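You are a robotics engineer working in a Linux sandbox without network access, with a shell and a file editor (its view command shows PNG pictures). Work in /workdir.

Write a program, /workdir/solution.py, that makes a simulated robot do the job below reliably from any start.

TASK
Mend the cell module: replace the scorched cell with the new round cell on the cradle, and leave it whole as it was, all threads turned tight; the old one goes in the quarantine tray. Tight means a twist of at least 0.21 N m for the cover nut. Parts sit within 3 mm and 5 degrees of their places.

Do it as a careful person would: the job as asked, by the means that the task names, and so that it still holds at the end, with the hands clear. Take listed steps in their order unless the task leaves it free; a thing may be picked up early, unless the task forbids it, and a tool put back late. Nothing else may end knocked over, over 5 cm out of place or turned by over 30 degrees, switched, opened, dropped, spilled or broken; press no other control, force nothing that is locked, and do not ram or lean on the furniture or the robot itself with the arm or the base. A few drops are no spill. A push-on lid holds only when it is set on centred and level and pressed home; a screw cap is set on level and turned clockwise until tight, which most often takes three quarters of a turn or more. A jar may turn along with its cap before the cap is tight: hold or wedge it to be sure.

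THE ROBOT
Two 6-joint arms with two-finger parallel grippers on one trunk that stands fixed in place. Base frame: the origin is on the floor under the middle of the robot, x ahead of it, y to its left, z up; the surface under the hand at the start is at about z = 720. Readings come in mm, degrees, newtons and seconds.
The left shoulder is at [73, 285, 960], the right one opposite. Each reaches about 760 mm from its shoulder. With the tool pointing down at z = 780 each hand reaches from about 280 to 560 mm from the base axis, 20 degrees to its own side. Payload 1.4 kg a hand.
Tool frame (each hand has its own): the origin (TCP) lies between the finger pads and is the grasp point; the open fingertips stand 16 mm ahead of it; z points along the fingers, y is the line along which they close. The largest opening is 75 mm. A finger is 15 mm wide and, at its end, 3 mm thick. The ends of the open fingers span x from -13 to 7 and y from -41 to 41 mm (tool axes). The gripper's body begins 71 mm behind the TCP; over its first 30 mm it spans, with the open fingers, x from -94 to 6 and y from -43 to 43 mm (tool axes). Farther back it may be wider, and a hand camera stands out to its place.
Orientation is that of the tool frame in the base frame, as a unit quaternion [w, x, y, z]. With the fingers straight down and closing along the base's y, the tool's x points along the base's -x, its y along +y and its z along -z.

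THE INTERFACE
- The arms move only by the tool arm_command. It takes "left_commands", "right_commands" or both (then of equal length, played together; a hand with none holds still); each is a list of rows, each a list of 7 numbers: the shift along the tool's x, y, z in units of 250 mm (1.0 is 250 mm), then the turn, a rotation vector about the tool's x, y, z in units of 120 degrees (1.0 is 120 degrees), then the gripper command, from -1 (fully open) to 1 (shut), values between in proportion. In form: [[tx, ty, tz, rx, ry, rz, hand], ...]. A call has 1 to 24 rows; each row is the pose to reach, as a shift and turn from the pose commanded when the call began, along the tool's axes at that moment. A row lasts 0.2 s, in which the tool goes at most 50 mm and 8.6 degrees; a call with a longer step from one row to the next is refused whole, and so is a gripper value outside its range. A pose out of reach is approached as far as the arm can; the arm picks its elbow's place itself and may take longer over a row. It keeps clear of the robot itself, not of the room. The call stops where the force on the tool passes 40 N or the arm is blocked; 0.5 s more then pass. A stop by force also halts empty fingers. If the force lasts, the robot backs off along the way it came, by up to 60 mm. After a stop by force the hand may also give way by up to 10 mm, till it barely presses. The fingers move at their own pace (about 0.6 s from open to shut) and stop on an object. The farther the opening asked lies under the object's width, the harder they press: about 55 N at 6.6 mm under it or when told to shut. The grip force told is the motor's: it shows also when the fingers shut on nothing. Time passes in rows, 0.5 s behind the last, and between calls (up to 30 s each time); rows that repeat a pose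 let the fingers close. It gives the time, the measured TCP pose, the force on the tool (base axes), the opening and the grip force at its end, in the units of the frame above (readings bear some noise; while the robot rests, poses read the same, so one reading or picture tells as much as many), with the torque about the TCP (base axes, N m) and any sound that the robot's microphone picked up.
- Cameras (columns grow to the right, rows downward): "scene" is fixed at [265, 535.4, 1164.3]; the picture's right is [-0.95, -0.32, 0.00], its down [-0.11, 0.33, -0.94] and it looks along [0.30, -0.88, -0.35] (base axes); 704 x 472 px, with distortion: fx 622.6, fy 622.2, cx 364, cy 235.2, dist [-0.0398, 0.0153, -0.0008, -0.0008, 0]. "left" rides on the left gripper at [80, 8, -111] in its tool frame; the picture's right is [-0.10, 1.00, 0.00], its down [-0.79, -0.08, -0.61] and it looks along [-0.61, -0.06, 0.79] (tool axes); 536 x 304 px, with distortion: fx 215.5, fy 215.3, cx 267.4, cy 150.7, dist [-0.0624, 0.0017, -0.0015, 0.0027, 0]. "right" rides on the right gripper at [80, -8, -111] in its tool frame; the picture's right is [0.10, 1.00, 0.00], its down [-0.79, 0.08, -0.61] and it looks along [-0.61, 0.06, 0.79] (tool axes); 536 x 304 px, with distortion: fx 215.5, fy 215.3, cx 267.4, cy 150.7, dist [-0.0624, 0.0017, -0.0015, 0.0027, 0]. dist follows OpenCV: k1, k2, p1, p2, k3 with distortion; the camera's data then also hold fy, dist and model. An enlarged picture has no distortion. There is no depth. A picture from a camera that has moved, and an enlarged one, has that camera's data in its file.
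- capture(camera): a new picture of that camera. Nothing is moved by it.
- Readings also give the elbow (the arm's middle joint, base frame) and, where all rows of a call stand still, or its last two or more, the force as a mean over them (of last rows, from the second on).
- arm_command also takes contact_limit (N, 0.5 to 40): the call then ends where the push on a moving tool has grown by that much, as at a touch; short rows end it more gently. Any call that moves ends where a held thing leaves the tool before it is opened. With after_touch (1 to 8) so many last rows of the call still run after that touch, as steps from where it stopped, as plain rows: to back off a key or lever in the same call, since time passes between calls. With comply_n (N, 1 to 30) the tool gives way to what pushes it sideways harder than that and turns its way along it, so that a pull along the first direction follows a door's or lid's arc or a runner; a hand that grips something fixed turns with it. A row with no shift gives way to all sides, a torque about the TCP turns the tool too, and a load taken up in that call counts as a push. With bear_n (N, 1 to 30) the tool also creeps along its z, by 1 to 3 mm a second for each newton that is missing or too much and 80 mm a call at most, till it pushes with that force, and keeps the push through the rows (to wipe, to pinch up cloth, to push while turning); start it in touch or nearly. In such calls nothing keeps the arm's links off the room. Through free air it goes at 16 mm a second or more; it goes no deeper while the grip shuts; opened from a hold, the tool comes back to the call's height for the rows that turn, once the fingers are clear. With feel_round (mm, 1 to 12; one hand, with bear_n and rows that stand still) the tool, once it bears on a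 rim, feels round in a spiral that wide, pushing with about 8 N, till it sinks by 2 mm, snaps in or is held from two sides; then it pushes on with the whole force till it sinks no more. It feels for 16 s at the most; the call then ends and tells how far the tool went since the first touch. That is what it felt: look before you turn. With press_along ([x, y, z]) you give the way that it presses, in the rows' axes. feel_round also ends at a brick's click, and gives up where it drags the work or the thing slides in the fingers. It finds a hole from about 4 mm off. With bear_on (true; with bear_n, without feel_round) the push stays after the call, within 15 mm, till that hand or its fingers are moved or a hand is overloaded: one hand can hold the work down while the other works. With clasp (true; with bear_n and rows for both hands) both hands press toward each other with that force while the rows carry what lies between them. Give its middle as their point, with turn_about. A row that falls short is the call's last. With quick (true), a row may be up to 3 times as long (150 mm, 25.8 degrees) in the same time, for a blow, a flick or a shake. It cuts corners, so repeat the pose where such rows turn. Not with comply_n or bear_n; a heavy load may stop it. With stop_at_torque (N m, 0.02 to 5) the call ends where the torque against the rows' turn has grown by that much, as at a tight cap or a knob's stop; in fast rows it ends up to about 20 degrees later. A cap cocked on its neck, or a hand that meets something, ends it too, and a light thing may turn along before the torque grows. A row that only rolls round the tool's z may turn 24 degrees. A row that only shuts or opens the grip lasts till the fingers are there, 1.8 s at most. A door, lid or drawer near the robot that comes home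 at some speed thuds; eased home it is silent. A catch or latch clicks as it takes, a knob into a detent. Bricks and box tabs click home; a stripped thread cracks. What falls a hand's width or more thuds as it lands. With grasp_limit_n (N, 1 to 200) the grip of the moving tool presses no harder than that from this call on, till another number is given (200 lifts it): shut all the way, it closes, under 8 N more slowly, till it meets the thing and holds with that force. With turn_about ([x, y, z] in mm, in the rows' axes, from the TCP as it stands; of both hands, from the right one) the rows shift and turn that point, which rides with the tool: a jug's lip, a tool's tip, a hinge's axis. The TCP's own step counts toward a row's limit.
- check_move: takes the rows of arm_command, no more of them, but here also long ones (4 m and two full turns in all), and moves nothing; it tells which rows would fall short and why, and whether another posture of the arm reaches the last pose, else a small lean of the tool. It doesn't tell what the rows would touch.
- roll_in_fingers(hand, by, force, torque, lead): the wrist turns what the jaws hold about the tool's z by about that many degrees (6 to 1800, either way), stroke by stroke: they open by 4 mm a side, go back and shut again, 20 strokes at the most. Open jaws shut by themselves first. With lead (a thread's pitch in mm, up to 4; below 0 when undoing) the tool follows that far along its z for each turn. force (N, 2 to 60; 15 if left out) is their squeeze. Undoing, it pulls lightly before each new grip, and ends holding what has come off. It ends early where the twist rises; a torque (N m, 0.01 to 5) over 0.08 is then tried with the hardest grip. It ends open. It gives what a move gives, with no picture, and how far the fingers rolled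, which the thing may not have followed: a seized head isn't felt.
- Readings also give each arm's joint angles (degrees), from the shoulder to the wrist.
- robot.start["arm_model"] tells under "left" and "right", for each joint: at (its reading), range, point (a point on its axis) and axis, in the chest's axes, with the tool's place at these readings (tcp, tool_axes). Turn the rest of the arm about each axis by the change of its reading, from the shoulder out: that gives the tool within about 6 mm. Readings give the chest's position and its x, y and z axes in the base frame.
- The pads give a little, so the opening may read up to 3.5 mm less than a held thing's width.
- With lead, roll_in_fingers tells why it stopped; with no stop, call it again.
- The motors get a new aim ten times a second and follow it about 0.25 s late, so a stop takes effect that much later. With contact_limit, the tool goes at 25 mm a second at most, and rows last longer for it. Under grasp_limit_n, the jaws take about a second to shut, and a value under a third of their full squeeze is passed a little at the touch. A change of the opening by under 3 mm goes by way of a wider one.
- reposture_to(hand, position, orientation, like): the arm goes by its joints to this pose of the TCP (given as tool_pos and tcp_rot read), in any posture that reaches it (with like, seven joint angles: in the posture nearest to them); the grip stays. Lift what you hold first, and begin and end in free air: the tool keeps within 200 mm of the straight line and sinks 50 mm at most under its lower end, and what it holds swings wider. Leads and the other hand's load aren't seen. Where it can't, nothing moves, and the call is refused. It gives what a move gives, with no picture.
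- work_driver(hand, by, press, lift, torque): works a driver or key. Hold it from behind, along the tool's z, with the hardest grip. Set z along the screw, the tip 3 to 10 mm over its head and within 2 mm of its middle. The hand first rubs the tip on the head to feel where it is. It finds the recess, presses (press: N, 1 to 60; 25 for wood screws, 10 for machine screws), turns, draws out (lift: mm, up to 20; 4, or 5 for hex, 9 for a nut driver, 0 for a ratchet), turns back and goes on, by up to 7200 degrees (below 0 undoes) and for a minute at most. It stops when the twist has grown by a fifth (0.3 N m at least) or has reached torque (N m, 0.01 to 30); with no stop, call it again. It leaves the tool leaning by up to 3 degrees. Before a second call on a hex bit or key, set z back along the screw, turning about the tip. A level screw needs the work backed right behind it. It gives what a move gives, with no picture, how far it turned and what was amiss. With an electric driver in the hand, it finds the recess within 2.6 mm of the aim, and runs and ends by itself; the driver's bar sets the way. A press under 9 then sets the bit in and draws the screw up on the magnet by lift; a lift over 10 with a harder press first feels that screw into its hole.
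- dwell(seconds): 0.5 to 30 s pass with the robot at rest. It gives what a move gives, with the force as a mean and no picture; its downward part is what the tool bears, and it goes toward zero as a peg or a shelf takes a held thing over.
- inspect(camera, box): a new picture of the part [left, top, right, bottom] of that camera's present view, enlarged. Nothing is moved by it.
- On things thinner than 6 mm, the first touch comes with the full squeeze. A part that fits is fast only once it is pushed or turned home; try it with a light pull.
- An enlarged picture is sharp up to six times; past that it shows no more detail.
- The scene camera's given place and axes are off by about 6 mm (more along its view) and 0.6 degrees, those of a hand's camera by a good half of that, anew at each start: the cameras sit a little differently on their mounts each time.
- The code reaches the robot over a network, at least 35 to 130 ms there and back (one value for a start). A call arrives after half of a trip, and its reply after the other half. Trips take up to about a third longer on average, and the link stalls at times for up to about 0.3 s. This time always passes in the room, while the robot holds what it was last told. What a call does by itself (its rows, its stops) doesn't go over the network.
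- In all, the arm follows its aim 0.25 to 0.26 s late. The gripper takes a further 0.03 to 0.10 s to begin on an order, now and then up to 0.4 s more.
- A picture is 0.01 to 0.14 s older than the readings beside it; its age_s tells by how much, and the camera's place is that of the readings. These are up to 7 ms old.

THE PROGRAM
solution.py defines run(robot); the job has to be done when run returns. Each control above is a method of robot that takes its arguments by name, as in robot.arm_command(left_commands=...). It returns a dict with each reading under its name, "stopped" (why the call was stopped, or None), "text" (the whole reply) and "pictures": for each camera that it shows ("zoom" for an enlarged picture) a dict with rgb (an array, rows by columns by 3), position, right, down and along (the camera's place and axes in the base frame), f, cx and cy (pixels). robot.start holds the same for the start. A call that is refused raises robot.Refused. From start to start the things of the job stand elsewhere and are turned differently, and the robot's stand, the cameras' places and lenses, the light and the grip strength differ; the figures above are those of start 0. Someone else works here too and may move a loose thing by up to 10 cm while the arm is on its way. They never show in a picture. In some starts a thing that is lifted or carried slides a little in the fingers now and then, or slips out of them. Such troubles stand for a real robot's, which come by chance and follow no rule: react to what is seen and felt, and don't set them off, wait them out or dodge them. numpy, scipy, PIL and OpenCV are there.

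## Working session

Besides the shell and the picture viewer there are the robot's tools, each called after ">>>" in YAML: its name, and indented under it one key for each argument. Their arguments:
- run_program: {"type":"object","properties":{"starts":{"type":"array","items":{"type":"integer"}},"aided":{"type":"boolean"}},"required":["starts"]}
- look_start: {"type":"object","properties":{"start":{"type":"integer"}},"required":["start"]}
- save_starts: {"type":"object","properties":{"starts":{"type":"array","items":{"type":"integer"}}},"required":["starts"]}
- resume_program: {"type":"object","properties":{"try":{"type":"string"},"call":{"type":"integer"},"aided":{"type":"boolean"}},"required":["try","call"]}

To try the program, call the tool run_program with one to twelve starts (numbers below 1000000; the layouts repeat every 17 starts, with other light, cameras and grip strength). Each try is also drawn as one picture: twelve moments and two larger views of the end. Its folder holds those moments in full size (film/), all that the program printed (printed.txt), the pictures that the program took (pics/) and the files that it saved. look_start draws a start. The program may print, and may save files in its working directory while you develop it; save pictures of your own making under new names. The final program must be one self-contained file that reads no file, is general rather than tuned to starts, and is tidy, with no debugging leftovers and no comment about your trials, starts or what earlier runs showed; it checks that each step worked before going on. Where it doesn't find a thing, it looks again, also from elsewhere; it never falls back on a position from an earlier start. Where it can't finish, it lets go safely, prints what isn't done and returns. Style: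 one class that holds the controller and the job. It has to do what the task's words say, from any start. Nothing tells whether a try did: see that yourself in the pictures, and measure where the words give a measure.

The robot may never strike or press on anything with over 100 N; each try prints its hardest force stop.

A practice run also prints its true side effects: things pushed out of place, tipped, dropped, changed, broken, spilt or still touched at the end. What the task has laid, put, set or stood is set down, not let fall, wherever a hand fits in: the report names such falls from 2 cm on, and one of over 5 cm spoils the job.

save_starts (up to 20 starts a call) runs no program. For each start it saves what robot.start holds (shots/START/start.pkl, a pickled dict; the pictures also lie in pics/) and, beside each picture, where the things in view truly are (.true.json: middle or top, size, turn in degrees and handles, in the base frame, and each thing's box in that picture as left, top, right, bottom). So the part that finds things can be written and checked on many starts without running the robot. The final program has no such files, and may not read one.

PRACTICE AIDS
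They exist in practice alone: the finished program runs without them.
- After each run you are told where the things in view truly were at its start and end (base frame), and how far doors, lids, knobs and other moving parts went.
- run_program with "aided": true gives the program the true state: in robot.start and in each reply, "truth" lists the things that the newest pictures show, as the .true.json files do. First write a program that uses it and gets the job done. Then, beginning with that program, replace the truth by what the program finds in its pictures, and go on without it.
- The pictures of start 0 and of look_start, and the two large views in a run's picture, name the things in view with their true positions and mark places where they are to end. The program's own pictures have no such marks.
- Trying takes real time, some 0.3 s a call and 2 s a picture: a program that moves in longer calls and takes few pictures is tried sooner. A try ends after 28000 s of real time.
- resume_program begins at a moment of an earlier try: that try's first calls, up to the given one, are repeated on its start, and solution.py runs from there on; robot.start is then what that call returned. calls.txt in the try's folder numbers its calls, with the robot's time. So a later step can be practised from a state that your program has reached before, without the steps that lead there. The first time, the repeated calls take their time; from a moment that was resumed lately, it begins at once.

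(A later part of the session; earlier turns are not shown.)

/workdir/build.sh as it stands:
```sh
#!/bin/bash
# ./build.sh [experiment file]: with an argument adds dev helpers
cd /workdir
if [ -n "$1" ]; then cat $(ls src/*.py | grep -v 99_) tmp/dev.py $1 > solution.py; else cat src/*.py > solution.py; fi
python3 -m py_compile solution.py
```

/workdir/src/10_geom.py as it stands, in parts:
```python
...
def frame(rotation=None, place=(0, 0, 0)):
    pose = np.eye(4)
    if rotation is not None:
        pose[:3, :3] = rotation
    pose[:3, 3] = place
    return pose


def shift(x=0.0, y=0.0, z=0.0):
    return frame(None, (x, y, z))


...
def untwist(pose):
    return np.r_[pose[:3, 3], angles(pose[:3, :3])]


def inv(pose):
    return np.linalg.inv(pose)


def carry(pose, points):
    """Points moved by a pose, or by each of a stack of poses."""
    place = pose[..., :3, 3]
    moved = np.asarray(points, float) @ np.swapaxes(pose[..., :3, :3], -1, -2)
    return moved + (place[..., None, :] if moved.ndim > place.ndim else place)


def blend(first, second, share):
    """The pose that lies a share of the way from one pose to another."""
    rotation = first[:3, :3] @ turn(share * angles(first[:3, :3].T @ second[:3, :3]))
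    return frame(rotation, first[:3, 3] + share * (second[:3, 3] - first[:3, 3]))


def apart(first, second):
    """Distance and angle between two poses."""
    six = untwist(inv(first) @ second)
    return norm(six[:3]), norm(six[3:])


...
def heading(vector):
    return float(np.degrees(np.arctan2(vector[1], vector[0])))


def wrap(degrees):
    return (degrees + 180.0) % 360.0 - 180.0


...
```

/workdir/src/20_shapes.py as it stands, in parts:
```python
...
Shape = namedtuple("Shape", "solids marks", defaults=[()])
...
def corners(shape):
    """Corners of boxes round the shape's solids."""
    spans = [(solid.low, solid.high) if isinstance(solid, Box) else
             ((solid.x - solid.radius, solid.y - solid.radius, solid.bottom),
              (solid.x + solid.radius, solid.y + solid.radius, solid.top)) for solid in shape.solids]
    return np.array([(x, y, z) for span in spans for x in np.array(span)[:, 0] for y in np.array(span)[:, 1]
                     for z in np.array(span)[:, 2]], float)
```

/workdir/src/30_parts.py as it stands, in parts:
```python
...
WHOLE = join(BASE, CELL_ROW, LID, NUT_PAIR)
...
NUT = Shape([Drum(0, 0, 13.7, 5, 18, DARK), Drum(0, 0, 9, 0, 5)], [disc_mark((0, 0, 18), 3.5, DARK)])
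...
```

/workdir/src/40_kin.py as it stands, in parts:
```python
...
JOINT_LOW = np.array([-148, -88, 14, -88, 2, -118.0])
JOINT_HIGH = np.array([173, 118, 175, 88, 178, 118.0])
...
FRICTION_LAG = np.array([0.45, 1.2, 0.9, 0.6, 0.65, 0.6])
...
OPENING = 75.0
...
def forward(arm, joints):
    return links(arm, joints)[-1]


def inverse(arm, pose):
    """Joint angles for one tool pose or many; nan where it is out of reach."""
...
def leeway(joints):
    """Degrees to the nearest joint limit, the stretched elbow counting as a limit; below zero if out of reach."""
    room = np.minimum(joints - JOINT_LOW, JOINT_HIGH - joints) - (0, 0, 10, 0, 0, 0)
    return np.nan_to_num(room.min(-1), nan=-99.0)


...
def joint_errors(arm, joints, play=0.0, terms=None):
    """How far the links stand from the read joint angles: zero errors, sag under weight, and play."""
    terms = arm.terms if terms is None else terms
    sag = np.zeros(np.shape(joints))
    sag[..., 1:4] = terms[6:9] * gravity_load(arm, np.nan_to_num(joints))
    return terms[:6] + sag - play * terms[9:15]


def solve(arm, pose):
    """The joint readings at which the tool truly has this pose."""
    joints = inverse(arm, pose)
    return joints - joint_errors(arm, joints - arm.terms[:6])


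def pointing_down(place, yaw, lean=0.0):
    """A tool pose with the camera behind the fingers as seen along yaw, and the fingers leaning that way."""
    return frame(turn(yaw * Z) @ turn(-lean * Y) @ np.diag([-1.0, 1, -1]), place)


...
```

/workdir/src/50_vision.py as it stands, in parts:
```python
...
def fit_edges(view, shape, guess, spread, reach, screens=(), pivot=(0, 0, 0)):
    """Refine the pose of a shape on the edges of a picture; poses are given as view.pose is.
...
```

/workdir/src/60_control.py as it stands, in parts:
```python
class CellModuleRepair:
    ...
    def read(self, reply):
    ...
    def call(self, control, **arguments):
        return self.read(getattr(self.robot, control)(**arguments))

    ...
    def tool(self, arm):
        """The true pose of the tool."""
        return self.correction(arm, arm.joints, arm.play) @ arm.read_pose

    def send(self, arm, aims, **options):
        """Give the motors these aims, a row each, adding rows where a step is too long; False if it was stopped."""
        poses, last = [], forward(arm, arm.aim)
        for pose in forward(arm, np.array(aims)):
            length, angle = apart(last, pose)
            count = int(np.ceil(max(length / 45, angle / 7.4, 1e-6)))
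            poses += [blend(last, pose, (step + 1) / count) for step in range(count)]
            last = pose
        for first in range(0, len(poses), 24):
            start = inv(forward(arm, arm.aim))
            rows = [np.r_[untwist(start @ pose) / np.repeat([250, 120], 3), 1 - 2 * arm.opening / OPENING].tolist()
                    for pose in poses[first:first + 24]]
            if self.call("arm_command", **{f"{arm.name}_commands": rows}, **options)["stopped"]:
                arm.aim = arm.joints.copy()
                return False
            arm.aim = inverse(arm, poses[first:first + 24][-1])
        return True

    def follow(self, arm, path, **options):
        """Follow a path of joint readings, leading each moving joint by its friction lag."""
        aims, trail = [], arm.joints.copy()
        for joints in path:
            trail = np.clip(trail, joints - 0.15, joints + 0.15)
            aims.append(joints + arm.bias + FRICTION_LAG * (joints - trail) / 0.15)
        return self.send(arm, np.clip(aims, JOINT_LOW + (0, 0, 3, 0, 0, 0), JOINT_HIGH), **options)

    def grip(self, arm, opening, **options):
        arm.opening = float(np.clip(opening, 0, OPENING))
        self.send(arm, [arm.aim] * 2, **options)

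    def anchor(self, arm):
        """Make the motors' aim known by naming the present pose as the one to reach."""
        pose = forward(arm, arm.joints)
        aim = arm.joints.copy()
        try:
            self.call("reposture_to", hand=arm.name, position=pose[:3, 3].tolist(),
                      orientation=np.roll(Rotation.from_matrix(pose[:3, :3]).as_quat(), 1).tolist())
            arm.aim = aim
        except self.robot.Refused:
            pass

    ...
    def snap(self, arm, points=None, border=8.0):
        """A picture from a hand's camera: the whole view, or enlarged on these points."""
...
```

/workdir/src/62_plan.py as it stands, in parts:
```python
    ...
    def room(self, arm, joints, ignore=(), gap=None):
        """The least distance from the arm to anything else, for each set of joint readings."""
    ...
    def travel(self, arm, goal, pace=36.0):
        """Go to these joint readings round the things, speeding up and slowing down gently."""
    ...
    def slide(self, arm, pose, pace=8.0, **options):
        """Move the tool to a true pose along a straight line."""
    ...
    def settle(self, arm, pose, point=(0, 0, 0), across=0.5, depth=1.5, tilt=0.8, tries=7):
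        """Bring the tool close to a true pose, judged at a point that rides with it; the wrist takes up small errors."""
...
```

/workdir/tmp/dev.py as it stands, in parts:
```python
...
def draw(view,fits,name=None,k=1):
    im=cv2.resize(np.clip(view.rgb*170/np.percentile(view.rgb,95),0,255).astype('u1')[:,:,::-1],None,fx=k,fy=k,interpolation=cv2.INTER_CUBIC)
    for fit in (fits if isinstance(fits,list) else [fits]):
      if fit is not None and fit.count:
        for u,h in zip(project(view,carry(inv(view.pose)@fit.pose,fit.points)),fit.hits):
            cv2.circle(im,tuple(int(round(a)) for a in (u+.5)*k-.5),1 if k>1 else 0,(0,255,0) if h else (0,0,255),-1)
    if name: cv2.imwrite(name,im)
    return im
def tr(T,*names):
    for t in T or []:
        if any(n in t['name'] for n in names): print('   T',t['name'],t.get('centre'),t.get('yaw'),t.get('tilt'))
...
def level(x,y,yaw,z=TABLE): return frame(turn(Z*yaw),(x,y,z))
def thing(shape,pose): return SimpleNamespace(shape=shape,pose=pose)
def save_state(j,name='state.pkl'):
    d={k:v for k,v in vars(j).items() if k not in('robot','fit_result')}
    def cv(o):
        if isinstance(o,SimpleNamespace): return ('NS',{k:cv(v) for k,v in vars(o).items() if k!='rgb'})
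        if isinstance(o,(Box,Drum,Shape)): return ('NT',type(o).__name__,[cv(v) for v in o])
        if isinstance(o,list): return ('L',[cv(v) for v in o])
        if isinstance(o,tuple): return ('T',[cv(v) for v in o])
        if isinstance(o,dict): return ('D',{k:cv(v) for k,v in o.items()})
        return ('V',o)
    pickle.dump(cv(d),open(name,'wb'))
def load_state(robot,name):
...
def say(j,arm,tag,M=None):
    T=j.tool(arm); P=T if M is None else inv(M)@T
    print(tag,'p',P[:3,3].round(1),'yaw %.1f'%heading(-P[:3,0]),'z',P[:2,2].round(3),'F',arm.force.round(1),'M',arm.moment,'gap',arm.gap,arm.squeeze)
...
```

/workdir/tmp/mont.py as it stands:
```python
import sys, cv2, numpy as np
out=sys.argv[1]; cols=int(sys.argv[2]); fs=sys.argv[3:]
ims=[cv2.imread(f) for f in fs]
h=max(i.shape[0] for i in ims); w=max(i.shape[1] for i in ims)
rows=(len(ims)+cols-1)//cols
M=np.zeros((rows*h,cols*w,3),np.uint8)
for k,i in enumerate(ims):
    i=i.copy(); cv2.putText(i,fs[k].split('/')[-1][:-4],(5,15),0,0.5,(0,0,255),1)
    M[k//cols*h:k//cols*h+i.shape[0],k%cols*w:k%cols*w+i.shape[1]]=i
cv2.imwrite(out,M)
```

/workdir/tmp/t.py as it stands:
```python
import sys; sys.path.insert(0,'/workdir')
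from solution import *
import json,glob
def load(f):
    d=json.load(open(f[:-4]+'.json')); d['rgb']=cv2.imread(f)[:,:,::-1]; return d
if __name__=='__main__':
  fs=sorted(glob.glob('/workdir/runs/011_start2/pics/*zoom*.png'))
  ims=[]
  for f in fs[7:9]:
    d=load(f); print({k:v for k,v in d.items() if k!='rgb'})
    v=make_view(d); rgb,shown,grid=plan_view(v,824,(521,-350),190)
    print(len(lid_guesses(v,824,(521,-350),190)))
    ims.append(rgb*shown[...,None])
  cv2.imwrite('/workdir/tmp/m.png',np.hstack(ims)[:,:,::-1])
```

>>> run_program:
  starts: [2]
  aided: true

```text
start 2: the program ran to its end; ended at 92 s after 39 calls; force stops 0; side effects: rw nut1 is still touched; picture: runs/012_start2/film.png
truly, at the start (base frame, mm): module base middle [518.0, -346.0, 776.0], turned -101.0 degrees; round cell middle [529.0, -291.0, 765.0], turned -101.0 degrees; round cell middle [515.0, -365.0, 765.0], turned -101.0 degrees; round cell middle [508.0, -401.0, 765.0], turned -101.0 degrees; round cell middle [675.0, -348.0, 741.0], turned 23.0 degrees; cell comb middle [518.0, -346.0, 798.0], turned -101.0 degrees; module cover middle [518.0, -346.0, 814.0], turned -101.0 degrees; cover nut middle [536.0, -254.0, 833.0], turned -101.0 degrees; cover nut middle [501.0, -439.0, 833.0], turned -101.0 degrees; scorched cell middle [522.0, -328.0, 765.0], turned -101.0 degrees; bin top [458.0, -9.0, 724.0], turned 20.0 degrees; quarantine tray middle [458.0, -9.0, 737.0], turned 20.0 degrees
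truly, at the end (base frame, mm): module base middle [519.0, -346.0, 776.0], turned -101.0 degrees; round cell middle [529.0, -291.0, 765.0], turned -101.0 degrees; round cell middle [515.0, -365.0, 765.0], turned -101.0 degrees; round cell middle [508.0, -402.0, 765.0], turned -101.0 degrees; round cell middle [675.0, -348.0, 741.0], turned 23.0 degrees; cell comb middle [519.0, -346.0, 798.0], turned -101.0 degrees; module cover middle [519.0, -346.0, 814.0], turned -101.0 degrees; cover nut middle [536.0, -254.0, 833.0], turned -101.0 degrees; cover nut middle [501.0, -439.0, 833.0], turned -55.0 degrees; scorched cell middle [522.0, -328.0, 765.0], turned -101.0 degrees; bin top [458.0, -9.0, 724.0], turned 20.0 degrees; cradle middle [675.0, -348.0, 726.0], turned -67.0 degrees; quarantine tray middle [458.0, -9.0, 737.0], turned 20.0 degrees
cal [-0.   -0.02 -0.58 -0.16  0.64 -2.12  0.02  0.06  0.18  0.21  0.06  0.   -0.    0.09  0.05] 19.846174114323517
saved at 38.2
[-13.35  55.49  53.99  70.8   89.36 -53.41]
False
above p [ 95.5   1.8 167.4] yaw 142.8 z [-0.    0.01] F [-4.6  1.2 -0.3] M [ 0.01 -0.02  0.03] gap 45.0 0.0
1.0 [ 95.27  -1.5  104.08   0.05  -0.01  -0.  ]
slid p [ 95.3  -2.6 125.1] yaw 142.8 z [-0.   -0.01] F [ 0.8 -0.5  2.6] M [ 0.05  0.03 -0.06] gap 45.0 0.0
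True
at p [ 94.2  -0.2 124.9] yaw 142.8 z [-0.01  0.  ] F [-2.9  0.4 -1.7] M [-0.09  0.   -0.06] gap 45.0 0.1
saved at 59.2
   > fingers rolled: -51.0 | strokes: 4 | stopped: the arm has no room for the strokes
rolled p [101.6   3.3 121.8] yaw -155.2 z [ 0. -0.] F [ 8.3 -1.4 -0.1] M [ 0.01 -0.01 -0.12] gap 27.0 19.2
91.1
   T module base [519.0, -346.0, 776.0] -101.0 0
   T cover nut [536.0, -254.0, 833.0] -101.0 0
   T cover nut [501.0, -439.0, 833.0] -55.0 0
```

```bash
cd /workdir && cut -c1-110 runs/012_start2/calls.txt | tail -24; cp runs/012_start2/s?.pkl tmp/; python3 tmp/mont.py tmp/m.png 2 runs/012_start2/nut.png runs/012_start2/r0.png
```

```text
16 30.1 s inspect
17 34.8 s arm_command
18 35.0 s inspect
19 38.2 s dwell
20 42.0 s arm_command
21 43.2 s arm_command
22 44.2 s arm_command
23 45.3 s arm_command
24 46.3 s arm_command
25 47.4 s arm_command
26 48.4 s arm_command
27 49.5 s arm_command
28 50.6 s arm_command
29 50.8 s inspect
30 52.7 s arm_command
31 53.8 s arm_command
32 54.9 s arm_command
33 55.9 s arm_command
34 56.9 s arm_command
35 58.0 s arm_command
36 59.2 s dwell
37 91.1 s roll_in_fingers
38 91.3 s capture
39 91.5 s capture
```

View /workdir/tmp/m.png

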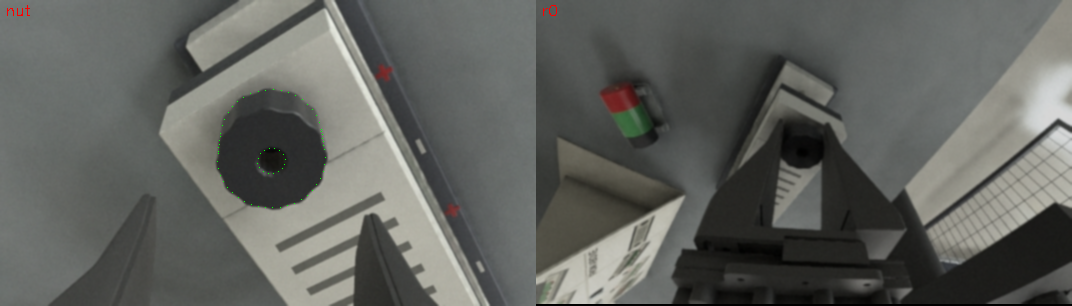

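```bash
cd /workdir && cat > tmp/e.py <<'E'
def run(robot):
    j=load_state(robot,'/workdir/tmp/s0.pkl'); arm=j.arms[1]; M=j.things['module'].pose
    G=pointing_down(carry(M,(10,-30,230)),-10,8); q0=solve(arm,G); j.travel(arm,q0)
    log=[]; m=M
    seq=[1,1.3,1.6,1.9,2.2,0,-.5,-1,-1.2,-1.4,-1.6,-1.8,-2,-2.2,-1,0,.5,1,1.2,1.4,1.6,1.8,2,2.2,0,-1.5,0,1.5,0,-2,0,2,0]
    for s in seq:
        aim=q0+s*FRICTION_LAG
        j.send(arm,[aim]*2)
        v=j.snap(arm,carry(M,corners(WHOLE)),6); f=fit_edges(v,WHOLE,m,(3,3,3,1,1,1),2,pivot=(0,0,104)); m=f.pose
        cam=M@inv(f.pose)@v.pose
        log.append((aim-q0,arm.joints-q0,inverse(arm,cam@inv(arm.mount))-q0-joint_errors(arm,q0),arm.play,arm.force,arm.moment,f.support))
    pickle.dump(log,open('log.pkl','wb'))
E
./build.sh tmp/e.py
```

```text
(no output)
```

>>> resume_program:
  try: "012_start2"
  call: 19

```text
start 2: the program ran to its end; ended at 82 s after 67 calls; force stops 0; side effects: none; picture: runs/013_start2/film.png
truly, at the start (base frame, mm): module base middle [518.0, -346.0, 776.0], turned -101.0 degrees; round cell middle [529.0, -291.0, 765.0], turned -101.0 degrees; round cell middle [515.0, -365.0, 765.0], turned -101.0 degrees; round cell middle [508.0, -401.0, 765.0], turned -101.0 degrees; round cell middle [675.0, -348.0, 741.0], turned 23.0 degrees; cell comb middle [518.0, -346.0, 798.0], turned -101.0 degrees; module cover middle [518.0, -346.0, 814.0], turned -101.0 degrees; cover nut middle [536.0, -254.0, 833.0], turned -101.0 degrees; cover nut middle [501.0, -439.0, 833.0], turned -101.0 degrees; scorched cell middle [522.0, -328.0, 765.0], turned -101.0 degrees; bin top [458.0, -9.0, 724.0], turned 20.0 degrees; quarantine tray middle [458.0, -9.0, 737.0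], turned 20.0 degrees
truly, at the end (base frame, mm): module base middle [518.0, -346.0, 776.0], turned -101.0 degrees; round cell middle [529.0, -291.0, 765.0], turned -101.0 degrees; round cell middle [515.0, -365.0, 765.0], turned -101.0 degrees; round cell middle [508.0, -401.0, 765.0], turned -101.0 degrees; round cell middle [675.0, -348.0, 741.0], turned 23.0 degrees; cell comb middle [518.0, -346.0, 798.0], turned -101.0 degrees; module cover middle [518.0, -346.0, 814.0], turned -101.0 degrees; cover nut middle [536.0, -254.0, 833.0], turned -101.0 degrees; cover nut middle [501.0, -439.0, 833.0], turned -101.0 degrees; scorched cell middle [522.0, -328.0, 765.0], turned -101.0 degrees; bin top [458.0, -9.0, 724.0], turned 20.0 degrees; cradle middle [675.0, -348.0, 726.0], turned -67.0 degrees; quarantine tray middle [458.0, -9.0, 737.0], turned 20.0 degrees; leaflet middle [768.0, -34.0, 853.0], turned -106.0 degrees
```

```bash
cd /workdir && python3 -c "import matplotlib; print(matplotlib.__version__)"; cat > tmp/plot.py <<'E'
import numpy as np, cv2
def plot(series,name,cols=2,w=520,h=220,titles=None):
    ims=[]
    for k,S in enumerate(series):
        im=np.full((h,w,3),255,'u1'); S=[np.asarray(s,float) for s in S]
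        S=[s if s.ndim==2 else np.c_[np.arange(len(s)),s] for s in S]
        A=np.vstack(S); lo,hi=np.nanmin(A,0),np.nanmax(A,0); hi=hi+1e-9
        f=lambda s:np.c_[35+(s[:,0]-lo[0])/(hi[0]-lo[0])*(w-45),h-15-(s[:,1]-lo[1])/(hi[1]-lo[1])*(h-30)].round().astype('i4')
        z=f(np.array([[lo[0],0],[hi[0],0]])); cv2.line(im,tuple(map(int,z[0])),tuple(map(int,z[1])),(200,200,200))
        for s,c in zip(S,[(120,120,120),(0,0,255),(255,0,0),(0,160,0),(0,160,255),(200,0,200)]):
            p=f(s); cv2.polylines(im,[p],False,c,1,cv2.LINE_AA)
            for u in p: cv2.circle(im,tuple(map(int,u)),1,c,-1)
        for t,p in (('%.2f'%hi[1],(0,14)),('%.2f'%lo[1],(0,h-16)),('%.0f'%lo[0],(35,h-3)),('%.0f'%hi[0],(w-40,h-3)),(titles[k] if titles else str(k),(w//2,12))): cv2.putText(im,t,p,0,.38,(0,0,0))
        ims.append(im)
    while len(ims)%cols: ims.append(ims[0]*0)
    cv2.imwrite(name,np.vstack([np.hstack(ims[i:i+cols]) for i in range(0,len(ims),cols)]))
E
cd tmp; python3 -c "
from plot import *; import pickle
L=pickle.load(open('../runs/013_start2/log.pkl','rb')); A,R,T=[np.array([l[i] for l in L]) for i in range(3)]
print(min(l[-1] for l in L))
plot([[A[:,k],R[:,k],T[:,k]] for k in range(6)],'m.png',titles=['J%d aim grey, read red, true blue'%(k+1) for k in range(6)])"
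```

```text
0.9747474747474747Traceback (most recent call last):
  File "<string>", line 1, in <module>
    import matplotlib; print(matplotlib.__version__)
    ^^^^^^^^^^^^^^^^^
ModuleNotFoundError: No module named 'matplotlib'
```

View /workdir/tmp/m.png

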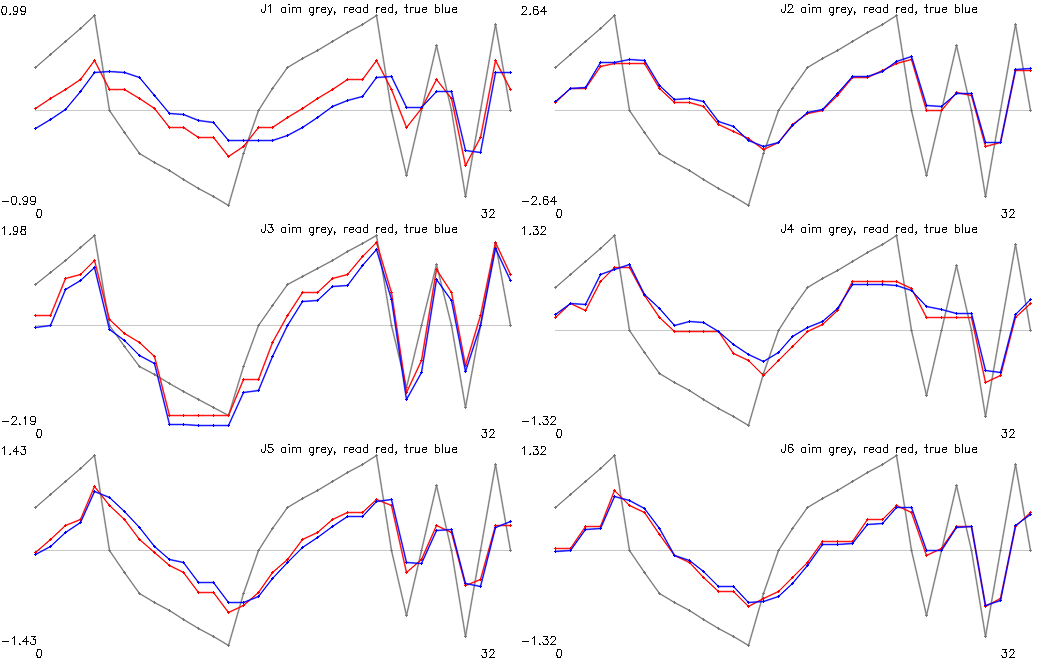

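```bash
cd /workdir
cat > tmp/e.py <<'E'
def run(robot):
    j=load_state(robot,'/workdir/tmp/s1.pkl'); arm=j.arms[1]; M=j.things['module'].pose
    c=carry(M,(95,-1,115.5)); face=heading(c-arm.root)
    def G(a,dz=0): return pointing_down(c+Z*dz,face+a,0)@shift(2,0,-8)
    print([ (a,round(float(leeway(solve(arm,G(a)))))) for a in range(-120,121,30)])
    def arc(a,b,dz=0,step=7):
        return solve(arm,np.array([G(x,dz) for x in np.linspace(a,b,int(abs(b-a)/step)+2)[1:]]))
    a=60; dz=0
    for k in range(7):
        j.grip(arm,42); j.follow(arm,arc(a,-90,dz)); j.settle(arm,G(-90,dz),across=1,tries=3); say(j,arm,'back',M)
        j.grip(arm,0); say(j,arm,'shut',M)
        if k==0:
            for a in range(-90,-60,3):
                j.follow(arm,arc(a,a+3,dz)); print(a+3,round(wrap(heading(-j.tool(arm)[:3,0])-face),1),arm.moment[2],round(arm.aim[5]-arm.joints[5],2),end=' | ')
            print()
            j.follow(arm,arc(-60,90,dz))
        else: j.follow(arm,arc(-90,90,dz))
        a=90; say(j,arm,'turned',M)
        z0=j.tool(arm)[2,3]
        j.slide(arm,G(90,dz+14)); say(j,arm,'pulled',M)
        v=j.snap(arm,carry(M,[(94,0,115)]),40); draw(v,None,f'r{k}.png')
        r=robot.capture(camera='scene'); tr([t for t in r['truth'] if 'centre' in t and t['centre'][1]<-420 or 'base' in t['name']],'nut','base')
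        if j.tool(arm)[2,3]>z0+7: break
        j.slide(arm,G(90,dz))
    save_state(j,'s2.pkl')
E
./build.sh tmp/e.py
```

```text
(no output)
```

>>> resume_program:
  try: "012_start2"
  call: 36
  aided: true

```text
start 2: the program ran to its end; ended at 214 s after 95 calls; force stops 0; side effects: rw nut1 is still touched; picture: runs/014_start2/film.png
truly, at the start (base frame, mm): module base middle [518.0, -346.0, 776.0], turned -101.0 degrees; round cell middle [529.0, -291.0, 765.0], turned -101.0 degrees; round cell middle [515.0, -365.0, 765.0], turned -101.0 degrees; round cell middle [508.0, -401.0, 765.0], turned -101.0 degrees; round cell middle [675.0, -348.0, 741.0], turned 23.0 degrees; cell comb middle [518.0, -346.0, 798.0], turned -101.0 degrees; module cover middle [518.0, -346.0, 814.0], turned -101.0 degrees; cover nut middle [536.0, -254.0, 833.0], turned -101.0 degrees; cover nut middle [501.0, -439.0, 833.0], turned -101.0 degrees; scorched cell middle [522.0, -328.0, 765.0], turned -101.0 degrees; bin top [458.0, -9.0, 724.0], turned 20.0 degrees; quarantine tray middle [458.0, -9.0, 737.0], turned 20.0 degrees
truly, at the end (base frame, mm): module base middle [517.0, -346.0, 776.0], turned -101.0 degrees; round cell middle [528.0, -291.0, 765.0], turned -101.0 degrees; round cell middle [514.0, -364.0, 765.0], turned -101.0 degrees; round cell middle [506.0, -401.0, 765.0], turned -101.0 degrees; round cell middle [675.0, -348.0, 741.0], turned 23.0 degrees; cell comb middle [517.0, -346.0, 799.0], turned -101.0 degrees; module cover middle [517.0, -346.0, 815.0], turned -101.0 degrees; cover nut middle [536.0, -254.0, 833.0], turned -101.0 degrees; cover nut middle [499.0, -438.0, 837.0], turned 72.0 degrees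; scorched cell middle [521.0, -328.0, 765.0], turned -101.0 degrees; bin top [458.0, -9.0, 724.0], turned 20.0 degrees; cradle middle [675.0, -348.0, 726.0], turned -67.0 degrees; quarantine tray middle [458.0, -9.0, 737.0], turned 20.0 degrees
aw -6.9 z [-0.01 -0.  ] F [-1.8  1.   0.6] M [0.04 0.22 0.01] gap 26.2 50.7
turned p [ 96.6  -2.2 121.7] yaw 170.5 z [ 0. -0.] F [ 9.3 -1.3 -0.4] M [-0.11 -0.18 -0.12] gap 26.1 50.6
pulled p [ 95.8  -4.5 124.5] yaw 172.9 z [-0.01 -0.01] F [ -8.8   2.3 -10.4] M [-0.3  -0.18 -0.08] gap 25.9 50.9
   T module base [517.0, -345.0, 777.0] -102.0 1
   T cover nut [499.0, -437.0, 837.0] 75.0 1
back p [ 92.5  -0.3 123.1] yaw -6.5 z [0. 0.] F [ 6.8 -1.9  0.1] M [0.09 0.   0.08] gap 41.9 0.1
shut p [ 92.   -3.4 122.7] yaw -6.6 z [ 0.   -0.01] F [ 4.8 -1.8  1.4] M [-0.07 -0.21  0.07] gap 25.9 51.0
turned p [ 96.5  -3.8 123.4] yaw 170.4 z [ 0.   -0.01] F [ 9.2 -1.8  1.1] M [-0.33 -0.19 -0.1 ] gap 25.9 50.9
pulled p [ 96.3  -4.5 124.6] yaw 172.7 z [-0.   -0.01] F [ -9.7   3.6 -10.1] M [-0.38 -0.13 -0.1 ] gap 25.9 50.7
   T module base [517.0, -346.0, 777.0] -102.0 0
   T cover nut [499.0, -438.0, 836.0] -107.0 0
back p [ 92.8  -1.6 123.5] yaw -6.7 z [-0.   -0.01] F [ 5.3 -2.3  0.6] M [-0.04 -0.04  0.07] gap 41.9 0.1
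shut p [ 92.6  -3.4 123.2] yaw -6.7 z [-0.01 -0.01] F [ 4.5 -2.1  1.1] M [-0.08 -0.08  0.03] gap 25.9 50.1
turned p [ 96.9  -3.7 123. ] yaw 170.4 z [ 0.01 -0.01] F [ 9.5 -1.3 -0.4] M [-0.22 -0.19 -0.08] gap 25.9 51.2
pulled p [ 95.6  -4.7 126. ] yaw 172.8 z [-0.01 -0.01] F [ -9.9   3.3 -10.4] M [-0.4  -0.07 -0.08] gap 25.9 50.9
   T module base [517.0, -345.0, 778.0] -102.0 1
   T cover nut [499.0, -436.0, 838.0] 73.0 1
back p [ 93.4  -1.6 122.2] yaw -6.6 z [-0. -0.] F [-4.   2.4 -2.1] M [-0.04  0.05  0.08] gap 41.9 0.1
shut p [ 93.5  -2.3 123.3] yaw -6.7 z [-0.   -0.01] F [-3.4  3.6  0.7] M [-0.18 -0.14  0.02] gap 25.9 50.3
turned p [ 96.2  -3.4 123.5] yaw 170.8 z [ 0.01 -0.  ] F [ 8.7 -0.4 -0.1] M [-0.18 -0.17 -0.07] gap 25.9 51.4
pulled p [ 95.4  -4.3 125.3] yaw 172.6 z [-0.   -0.01] F [-10.2   3.3  -9.7] M [-0.4  -0.14 -0.11] gap 25.9 51.1
   T module base [517.0, -346.0, 777.0] -102.0 0
   T cover nut [499.0, -437.0, 837.0] -108.0 0
back p [ 93.4  -3.1 121.9] yaw -7.1 z [-0.   -0.01] F [ 5.  -2.7  1.6] M [ 0.   -0.09  0.03] gap 41.9 0.1
shut p [ 93.7  -3.5 121.8] yaw -7.2 z [-0.   -0.01] F [ 6.5 -2.8  1.9] M [-0.04 -0.03  0.07] gap 25.9 50.9
turned p [ 95.6  -2.9 122.5] yaw 171.4 z [-0.   -0.01] F [10.4 -1.6 -0.3] M [-0.14 -0.21 -0.09] gap 25.9 51.2
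pulled p [ 94.7  -4.  126.1] yaw 172.9 z [-0.01 -0.01] F [-10.7   3.4 -10.8] M [-0.39 -0.11 -0.08] gap 25.9 50.9
   T module base [517.0, -345.0, 778.0] -102.0 1
   T cover nut [499.0, -436.0, 840.0] 72.0 1
```

```bash
cd /workdir && head -c 2600 runs/014_start2/printed.txt; python3 tmp/mont.py tmp/m.png 2 runs/014_start2/r0.png runs/014_start2/r6.png
```

```text
[(-120, 1), (-90, 23), (-60, 18), (-30, 13), (0, 11), (30, 13), (60, 18), (90, 23), (120, 5)]
back p [ 92.3  -2.5 121.1] yaw -7.0 z [-0.   -0.01] F [10.1 -4.7 -0.6] M [ 0.   -0.01  0.09] gap 41.9 0.0
shut p [ 93.   -1.4 121.3] yaw -7.1 z [0. 0.] F [ 8.4 -3.1 -0.4] M [0.06 0.22 0.1 ] gap 26.4 51.0
-87 -88.5 -0.17 -2.11 | -84 -85.2 -0.19 -1.67 | -81 -82.7 -0.15 -2.21 | -78 -79.4 -0.16 -1.84 | -75 -76.6 -0.17 -1.96 | -72 -73.4 -0.14 -1.76 | -69 -70.3 -0.19 -1.65 | -66 -67.9 -0.16 -2.23 | -63 -64.6 -0.14 -1.9 | -60 -61.2 -0.14 -1.56 | 
turned p [ 96.3  -1.7 121.8] yaw 171.0 z [-0.  0.] F [10.8 -3.1  0.7] M [ 0.22  0.27 -0.07] gap 26.2 51.4
pulled p [ 96.2  -2.8 122.2] yaw 172.7 z [-0.   -0.01] F [-7.8  2.2 -9.6] M [-0.36 -0.19 -0.14] gap 26.2 50.6
   T module base [518.0, -346.0, 777.0] -101.0 0
   T cover nut [500.0, -438.0, 834.0] 78.0 0
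back p [ 94.2  -0.7 123.6] yaw -6.9 z [-0. -0.] F [-3.8  1.1 -1.1] M [-0.04 -0.06 -0.03] gap 42.2 0.0
shut p [ 93.7  -2.  124.7] yaw -6.9 z [-0.   -0.01] F [-5.4  1.9 -0.2] M [-0.07 -0.25 -0.01] gap 26.1 50.7
turned p [ 95.5  -2.3 124.1] yaw 170.8 z [-0. -0.] F [ 9.1 -1.9  0.9] M [-0.07 -0.24 -0.08] gap 26.1 51.0
pulled p [ 96.2  -3.3 125.4] yaw 172.6 z [-0.   -0.01] F [-5.1  2.  -8.1] M [-0.42 -0.21 -0.12] gap 26.1 51.1
   T module base [518.0, -346.0, 776.0] -101.0 0
   T cover nut [500.0, -438.0, 834.0] -103.0 0
back p [ 92.5  -3.  121. ] yaw -6.9 z [-0.01 -0.01] F [-3.8  2.3 -2. ] M [-0.1  -0.01  0.02] gap 42.1 0.0
shut p [ 92.8  -1.9 121.2] yaw -6.9 z [-0.01 -0.  ] F [-1.8  1.   0.6] M [0.04 0.22 0.01] gap 26.2 50.7
turned p [ 96.6  -2.2 121.7] yaw 170.5 z [ 0. -0.] F [ 9.3 -1.3 -0.4] M [-0.11 -0.18 -0.12] gap 26.1 50.6
pulled p [ 95.8  -4.5 124.5] yaw 172.9 z [-0.01 -0.01] F [ -8.8   2.3 -10.4] M [-0.3  -0.18 -0.08] gap 25.9 50.9
   T module base [517.0, -345.0, 777.0] -102.0 1
   T cover nut [499.0, -437.0, 837.0] 75.0 1
back p [ 92.5  -0.3 123.1] yaw -6.5 z [0. 0.] F [ 6.8 -1.9  0.1] M [0.09 0.   0.08] gap 41.9 0.1
shut p [ 92.   -3.4 122.7] yaw -6.6 z [ 0.   -0.01] F [ 4.8 -1.8  1.4] M [-0.07 -0.21  0.07] gap 25.9 51.0
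turned p [ 96.5  -3.8 123.4] yaw 170.4 z [ 0.   -0.01] F [ 9.2 -1.8  1.1] M [-0.33 -0.19 -0.1 ] gap 25.9 50.9
pulled p [ 96.3  -4.5 124.6] yaw 172.7 z [-0.   -0.01] F [ -9.7   3.6 -10.1] M [-0.38 -0.13 -0.1 ] gap 25.9 50.7
   T module base [517.0, -346.0, 777.0] -102.0 0
   T cover nut [499.0, -438.0, 836.0] -107.0 0
back p [ 92.8  -1.6 123.5] yaw -6.7 z [-0.   -0.01] F [ 5.3 -2.3  0.6] M [-0.04 -0.04  0.07] gap 41.9 0.1
shut p [ 92.6  -3.4 123.2] yaw -6.7 z [-0.01 -0.01] F [ 4.5 -2.1  1.1] M [-0.08
```

View /workdir/tmp/m.png

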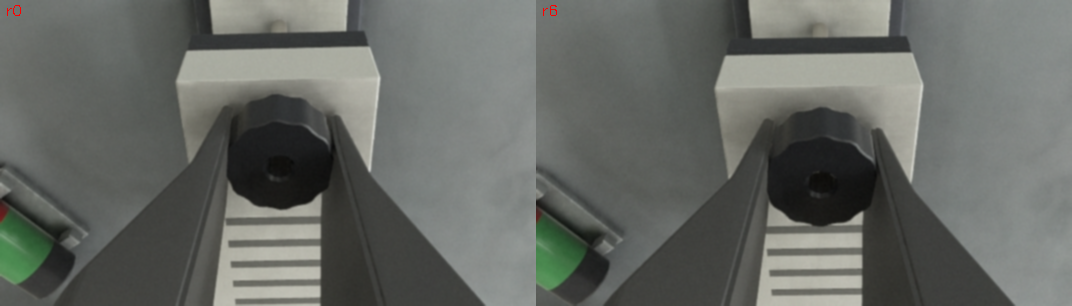

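```bash
cd /workdir && tail -2 runs/014_start2/calls.txt; cp runs/014_start2/s2.pkl tmp/; cat > tmp/e.py <<'E'
def run(robot):
    j=load_state(robot,'/workdir/tmp/s2.pkl'); arm=j.arms[1]; M=j.things['module'].pose
    c=carry(M,(95,-3,115.5)); face=heading(c-arm.root)
    def G(a,dz=0): return pointing_down(c+Z*dz,face+a,0)@shift(3,0,-8)
    def arc(a,b,dz=0,step=7):
        return solve(arm,np.array([G(x,dz) for x in np.linspace(a,b,int(abs(b-a)/step)+2)[1:]]))
    a=90; dz=3
    for k in range(13):
        j.grip(arm,42); j.follow(arm,arc(a,-90,dz)); 
        j.grip(arm,0,grasp_limit_n=25); j.grip(arm,0)
        j.follow(arm,arc(-90,90,dz)); dz+=.5
        z0=j.tool(arm)[2,3]
        j.slide(arm,shift(z=8)@j.tool(arm)); print(k,'z0 %.1f rise %.1f'%(z0-720,j.tool(arm)[2,3]-z0),arm.force,arm.gap,arm.squeeze,end='')
        r=robot.capture(camera='scene'); print([(t['centre'],t['tilt']) for t in r['truth'] if 'centre' in t and t['centre'][1]<-420 or 'base' in t['name']])
        if j.tool(arm)[2,3]>z0+5: break
        j.slide(arm,G(90,dz))
    j.slide(arm,shift(z=20)@j.tool(arm)); say(j,arm,'up',M)
    v=j.snap(arm,carry(M,[(94,0,115)]),40); draw(v,None,f'r.png')
    save_state(j,'s3.pkl')
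E
./build.sh tmp/e.py
```

```text
130 212.9 s capture
131 213.8 s arm_command
```

>>> resume_program:
  try: "014_start2"
  call: 131
  aided: true

```text
start 2: the program ran to its end; ended at 373 s after 80 calls; force stops 0; side effects: none; picture: runs/015_start2/film.png
truly, at the start (base frame, mm): module base middle [518.0, -346.0, 776.0], turned -101.0 degrees; round cell middle [529.0, -291.0, 765.0], turned -101.0 degrees; round cell middle [515.0, -365.0, 765.0], turned -101.0 degrees; round cell middle [508.0, -401.0, 765.0], turned -101.0 degrees; round cell middle [675.0, -348.0, 741.0], turned 23.0 degrees; cell comb middle [518.0, -346.0, 798.0], turned -101.0 degrees; module cover middle [518.0, -346.0, 814.0], turned -101.0 degrees; cover nut middle [536.0, -254.0, 833.0], turned -101.0 degrees; cover nut middle [501.0, -439.0, 833.0], turned -101.0 degrees; scorched cell middle [522.0, -328.0, 765.0], turned -101.0 degrees; bin top [458.0, -9.0, 724.0], turned 20.0 degrees; quarantine tray middle [458.0, -9.0, 737.0], turned 20.0 degrees
truly, at the end (base frame, mm): module base middle [516.0, -346.0, 776.0], turned -102.0 degrees; round cell middle [528.0, -291.0, 765.0], turned -102.0 degrees; round cell middle [512.0, -364.0, 765.0], turned -102.0 degrees; round cell middle [504.0, -401.0, 765.0], turned -102.0 degrees; round cell middle [675.0, -348.0, 741.0], turned 23.0 degrees; cell comb middle [516.0, -346.0, 799.0], turned -102.0 degrees; module cover middle [516.0, -346.0, 815.0], turned -102.0 degrees; cover nut middle [536.0, -254.0, 833.0], turned -102.0 degrees; cover nut middle [532.0, -490.0, 732.0], turned 12.0 degrees; scorched cell middle [520.0, -328.0, 765.0], turned -102.0 degrees; bin top [458.0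, -9.0, 724.0], turned 20.0 degrees; cradle middle [675.0, -348.0, 726.0], turned -67.0 degrees; quarantine tray middle [458.0, -9.0, 737.0], turned 20.0 degrees
0 z0 124.6 rise 0.5 [ 2.3  0.8 -4.8] 26.2 24.8[([517.0, -346.0, 776.0], 0), ([499.0, -438.0, 837.0], 0)]
1 z0 124.9 rise 1.0 [-6.8  1.7 -8.6] 26.2 21.0[([517.0, -346.0, 776.0], 0), ([497.0, -438.0, 838.0], 0)]
2 z0 125.2 rise 0.2 [-6.6  1.8 -6.6] 26.2 24.7[([517.0, -346.0, 776.0], 0), ([497.0, -438.0, 838.0], 0)]
3 z0 124.8 rise 1.7 [-10.9   2.3  -8. ] 26.2 25.2[([516.0, -345.0, 777.0], 0), ([497.0, -437.0, 840.0], 0)]
4 z0 126.0 rise 0.6 [-10.8   2.7  -9.4] 26.2 25.0[([516.0, -346.0, 776.0], 0), ([496.0, -438.0, 839.0], 0)]
5 z0 126.5 rise 4.6 [-1.5  0.8 -3.6] 25.8 24.7[([516.0, -346.0, 776.0], 0), ([498.0, -438.0, 846.0], 0)]
6 z0 126.4 rise 0.5 [-3.5  1.8 -8.1] 5.0 26.0[([516.0, -346.0, 776.0], 0), ([532.0, -490.0, 732.0], 41)]
7 z0 129.7 rise 13.2 [-0.7  0.3 -4.1] 0.0 0.0[([516.0, -346.0, 776.0], 0), ([532.0, -490.0, 732.0], 41)]
up p [ 93.3   0.5 167. ] yaw -3.9 z [0.01 0.03] F [-1.5 -0.1 -4.5] M [-0.01 -0.09  0.1 ] gap 0.0 0.2
```

```bash
cd /workdir
python3 - <<'E'
s=open('src/60_control.py').read()
old=s[s.index("    def send(self"):s.index("    def anchor(self")]
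new='''    def send(self, arm, aims, opening=None, **options):
        """Set the fingers, then give the motors these aims, a row each or more; False if it was stopped."""
        last, stride = forward(arm, arm.aim), 3 if options.get("quick") else 1
        poses = [] if opening is None else [last]
        arm.opening = arm.opening if opening is None else float(np.clip(opening, 0, OPENING))
        for pose in forward(arm, np.array(aims)):
            length, angle = apart(last, pose)
            count = int(np.ceil(max(length / 45, angle / 7.8, 1e-6) / stride))
            poses += [blend(last, pose, (step + 1) / count) for step in range(count)]
            last = pose
        for first in range(0, len(poses), 24):
            start = inv(forward(arm, arm.aim))
            rows = [np.r_[untwist(start @ pose) / np.repeat([250, 120], 3), 1 - 2 * arm.opening / OPENING].tolist()
                    for pose in poses[first:first + 24]]
            self.last = self.call("arm_command", **{f"{arm.name}_commands": rows}, **options)
            if self.last["stopped"]:
                arm.aim = arm.joints.copy()
                return False
            arm.aim = inverse(arm, poses[first:first + 24][-1])
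        return True

    def follow(self, arm, path, opening=None, **options):
        """Follow a path of joint readings, leading each moving joint by its friction lag."""
        aims, trail = [], arm.joints.copy()
        for joints in path:
            trail = np.clip(trail, joints - 0.15, joints + 0.15)
            aims.append(joints + arm.bias + FRICTION_LAG * (joints - trail) / 0.15)
        return self.send(arm, np.clip(aims, JOINT_LOW + (0, 0, 3, 0, 0, 0), JOINT_HIGH), opening, **options)

    def grip(self, arm, opening):
        self.send(arm, [arm.aim], opening)

'''
s=s.replace(old,new); open('src/60_control.py','w').write(s)
E
sed -i "s/if k not in('robot','fit_result')/if k not in('robot','fit_result','last')/" tmp/dev.py
cat > tmp/t3.py <<'E'
from t import *
arm=SimpleNamespace(side=-1,root=np.array([60,-300,960.]),terms=np.zeros(15))
A=np.arange(-130,131,5.)
for r in (330,400,470,510,530,550,571,590):
    o=''
    for lean in (0,12,18,24,30,36,42):
        q=inverse(arm,np.array([pointing_down((60+r,-300,837),a,lean)@shift(2.5,0,-8) for a in A]))
        ok=(leeway(q)>5)
        o+=' | %d: %s'%(lean,(A[ok].min(),A[ok].max(),ok.sum()*5-5) if ok.any() else '-')
    print(r,o.replace('np.float64','').replace('np.int64','').replace('.0',''))
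E
./build.sh tmp/e.py; cd tmp; python3 t3.py
```

```text
330  | 0: ((-115), (115), (230)) | 12: ((-110), (110), (220)) | 18: ((-105), (105), (210)) | 24: ((-105), (105), (210)) | 30: ((-100), (100), (200)) | 36: ((-95), (95), (190)) | 42: ((-90), (90), (180))
400  | 0: ((-115), (115), (230)) | 12: ((-110), (110), (220)) | 18: ((-110), (110), (220)) | 24: ((-105), (105), (210)) | 30: ((-100), (100), (200)) | 36: ((-95), (95), (190)) | 42: ((-95), (95), (190))
470  | 0: ((-115), (115), (230)) | 12: ((-110), (110), (220)) | 18: ((-110), (110), (220)) | 24: ((-105), (105), (210)) | 30: ((-100), (100), (200)) | 36: ((-95), (95), (190)) | 42: ((-90), (90), (180))
510  | 0: ((-115), (115), (65)) | 12: ((-95), (95), (190)) | 18: ((-90), (90), (180)) | 24: ((-90), (90), (180)) | 30: ((-85), (85), (170)) | 36: ((-85), (85), (170)) | 42: ((-85), (85), (170))
530  | 0: ((-115), (115), (5)) | 12: - | 18: ((-65), (65), (130)) | 24: ((-70), (70), (140)) | 30: ((-75), (75), (150)) | 36: ((-75), (75), (150)) | 42: ((-75), (75), (150))
550  | 0: - | 12: - | 18: ((-20), (20), (40)) | 24: ((-55), (55), (110)) | 30: ((-65), (65), (130)) | 36: ((-70), (70), (140)) | 42: ((-70), (70), (140))
571  | 0: - | 12: - | 18: - | 24: ((-30), (30), (60)) | 30: ((-50), (50), (100)) | 36: ((-55), (55), (110)) | 42: ((-60), (60), (120))
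590  | 0: - | 12: - | 18: - | 24: - | 30: ((-35), (35), (70)) | 36: ((-45), (45), (90)) | 42: ((-55), (55), (110))
```

```bash
cd /workdir && cat > tmp/e.py <<'E'
def nut_grip(foot,yaw,lean):
    drop=8.3*np.cos(np.radians(lean))+8.1*abs(np.sin(np.radians(lean)))
    return pointing_down(foot+Z*(3.5+drop),yaw,lean)@shift(2.5,0,-8)
def stroke_range(j,arm,foot):
    yaws=heading(foot-arm.root)+np.arange(-110,111,5.); best=None
    for lean in (8,13,18,24,30,36):
        q=solve(arm,np.array([nut_grip(foot+Z*4,y,lean) for y in yaws]))
        good=(leeway(q)>6)&(j.room(arm,q,['module'],42)>10)
        run=max(np.split(np.arange(len(yaws)),np.flatnonzero(~good)),key=len)[1:]
        if len(run)>6 and (best is None or 5*len(run)-1.2*lean>best[0]): best=(5*len(run)-1.2*lean,lean,yaws[run[0]],yaws[run[-1]])
    return best[1:]
def look_module(j,arm,shape,name=None):
    M=j.things['module'].pose
    v=j.snap(arm,carry(M,corners(shape)),6); f=fit_edges(v,shape,M,(3,3,3,1,1,1),4,pivot=(0,0,104))
    print('look',round(f.support,2),f.count,untwist(inv(M@shift(z=104))@f.pose@shift(z=104)))
    if name: draw(v,f,name)
    return f.pose
def unscrew(j,arm,x,shape):
    M=j.things['module'].pose; foot=carry(M,(x,0,104)); lean,lo,hi=stroke_range(j,arm,foot); print('range',lean,lo,hi); t0=time.time()
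    mid=(lo+hi)/2
    j.grip(arm,46); j.travel(arm,solve(arm,nut_grip(foot+Z*35,mid,lean)))
    foot=carry(look_module(j,arm,shape),(x,0,104))
    def arc(a,b,r0,r1):
        n=int(abs(b-a)/19)+1; s=np.r_[.3,np.arange(1,n),n-.3,n]/n
        return solve(arm,np.array([nut_grip(foot+Z*(r0+(r1-r0)*u),a+(b-a)*u,lean) for u in s]))
    j.slide(arm,nut_grip(foot,mid,lean)); a=mid; rise=0
    def err(a): return (j.tool(arm)@inv(nut_grip(foot+Z*rise,a,lean))@np.r_[foot+Z*12,1])[:3]-foot-Z*12
    for k in range(40):
        j.follow(arm,arc(a,lo,rise,rise),42,quick=True); e0=err(lo)
        j.follow(arm,arc(lo,hi,rise,rise+(hi-lo)/360),22,quick=True); rise+=(hi-lo)/360; a=hi
        print(k,'%.1f'%rise,e0.round(1),err(hi).round(1),arm.gap,arm.squeeze,arm.force,end='')
        if rise>5:
            T=j.tool(arm); j.slide(arm,shift(z=8)@T); up=j.tool(arm)[2,3]-T[2,3]; print(' up %.1f'%up,arm.force[2],end='')
            if up>2:
                j.slide(arm,shift(z=up+8)@T); up=j.tool(arm)[2,3]-T[2,3]; print(' up %.1f'%up,arm.force[2],end='')
                if up>7.5: break
                j.slide(arm,T)
        print()
    print('\nfree',time.time()-t0,j.last['time_s'])
    G=inv(nut_grip(foot+Z*rise,hi,lean))@frame(None,foot+Z*rise)
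    j.slide(arm,shift(z=25)@j.tool(arm))
    v=j.snap(arm,carry(j.tool(arm)@G,corners(NUT)),10); f=fit_edges(v,NUT,j.tool(arm)@G,(3,.5,3,2,2,.01),3,pivot=(0,0,12)); draw(v,f,f'held{x}.png')
    print('in hand',f.support,untwist(inv(G)@inv(j.tool(arm))@f.pose))
    return inv(j.tool(arm))@f.pose
def put(j,arm,G,P):
    T=P@inv(G); j.travel(arm,solve(arm,shift(z=25)@T)); j.slide(arm,shift(z=5)@T); j.slide(arm,shift(z=-5)@T,3)
    print('put',(j.tool(arm)@G)[:3,3]-P[:3,3],arm.force); j.grip(arm,min(75,arm.gap+18)); j.slide(arm,shift(z=45)@j.tool(arm))
def run(robot):
    j=load_state(robot,'/workdir/tmp/s0.pkl'); arm=j.arms[1]
    shape=WHOLE
    for x,spot in ((94,(400,-490)),(-94,(450,-150))):
        G=unscrew(j,arm,x,shape)
        shape=Shape([s for s in shape.solids if not(isinstance(s,Drum) and s.radius==14 and s.x==x)],shape.marks); j.things['module'].shape=shape
        arm.held=SimpleNamespace(grasp=G,balls=np.array([(0,0,9,15.)]))
        P=level(*spot,0); yaw=heading(P[:3,3]-arm.root)-heading((inv(G)@shift(-10))[:3,3]-inv(G)[:3,3]); P=level(*spot,yaw)
        put(j,arm,G,P); arm.held=None; j.things[f'nut{x}']=thing(NUT,P)
    save_state(j,'s4.pkl')
E
./build.sh tmp/e.py
```

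```text
(no output)
```

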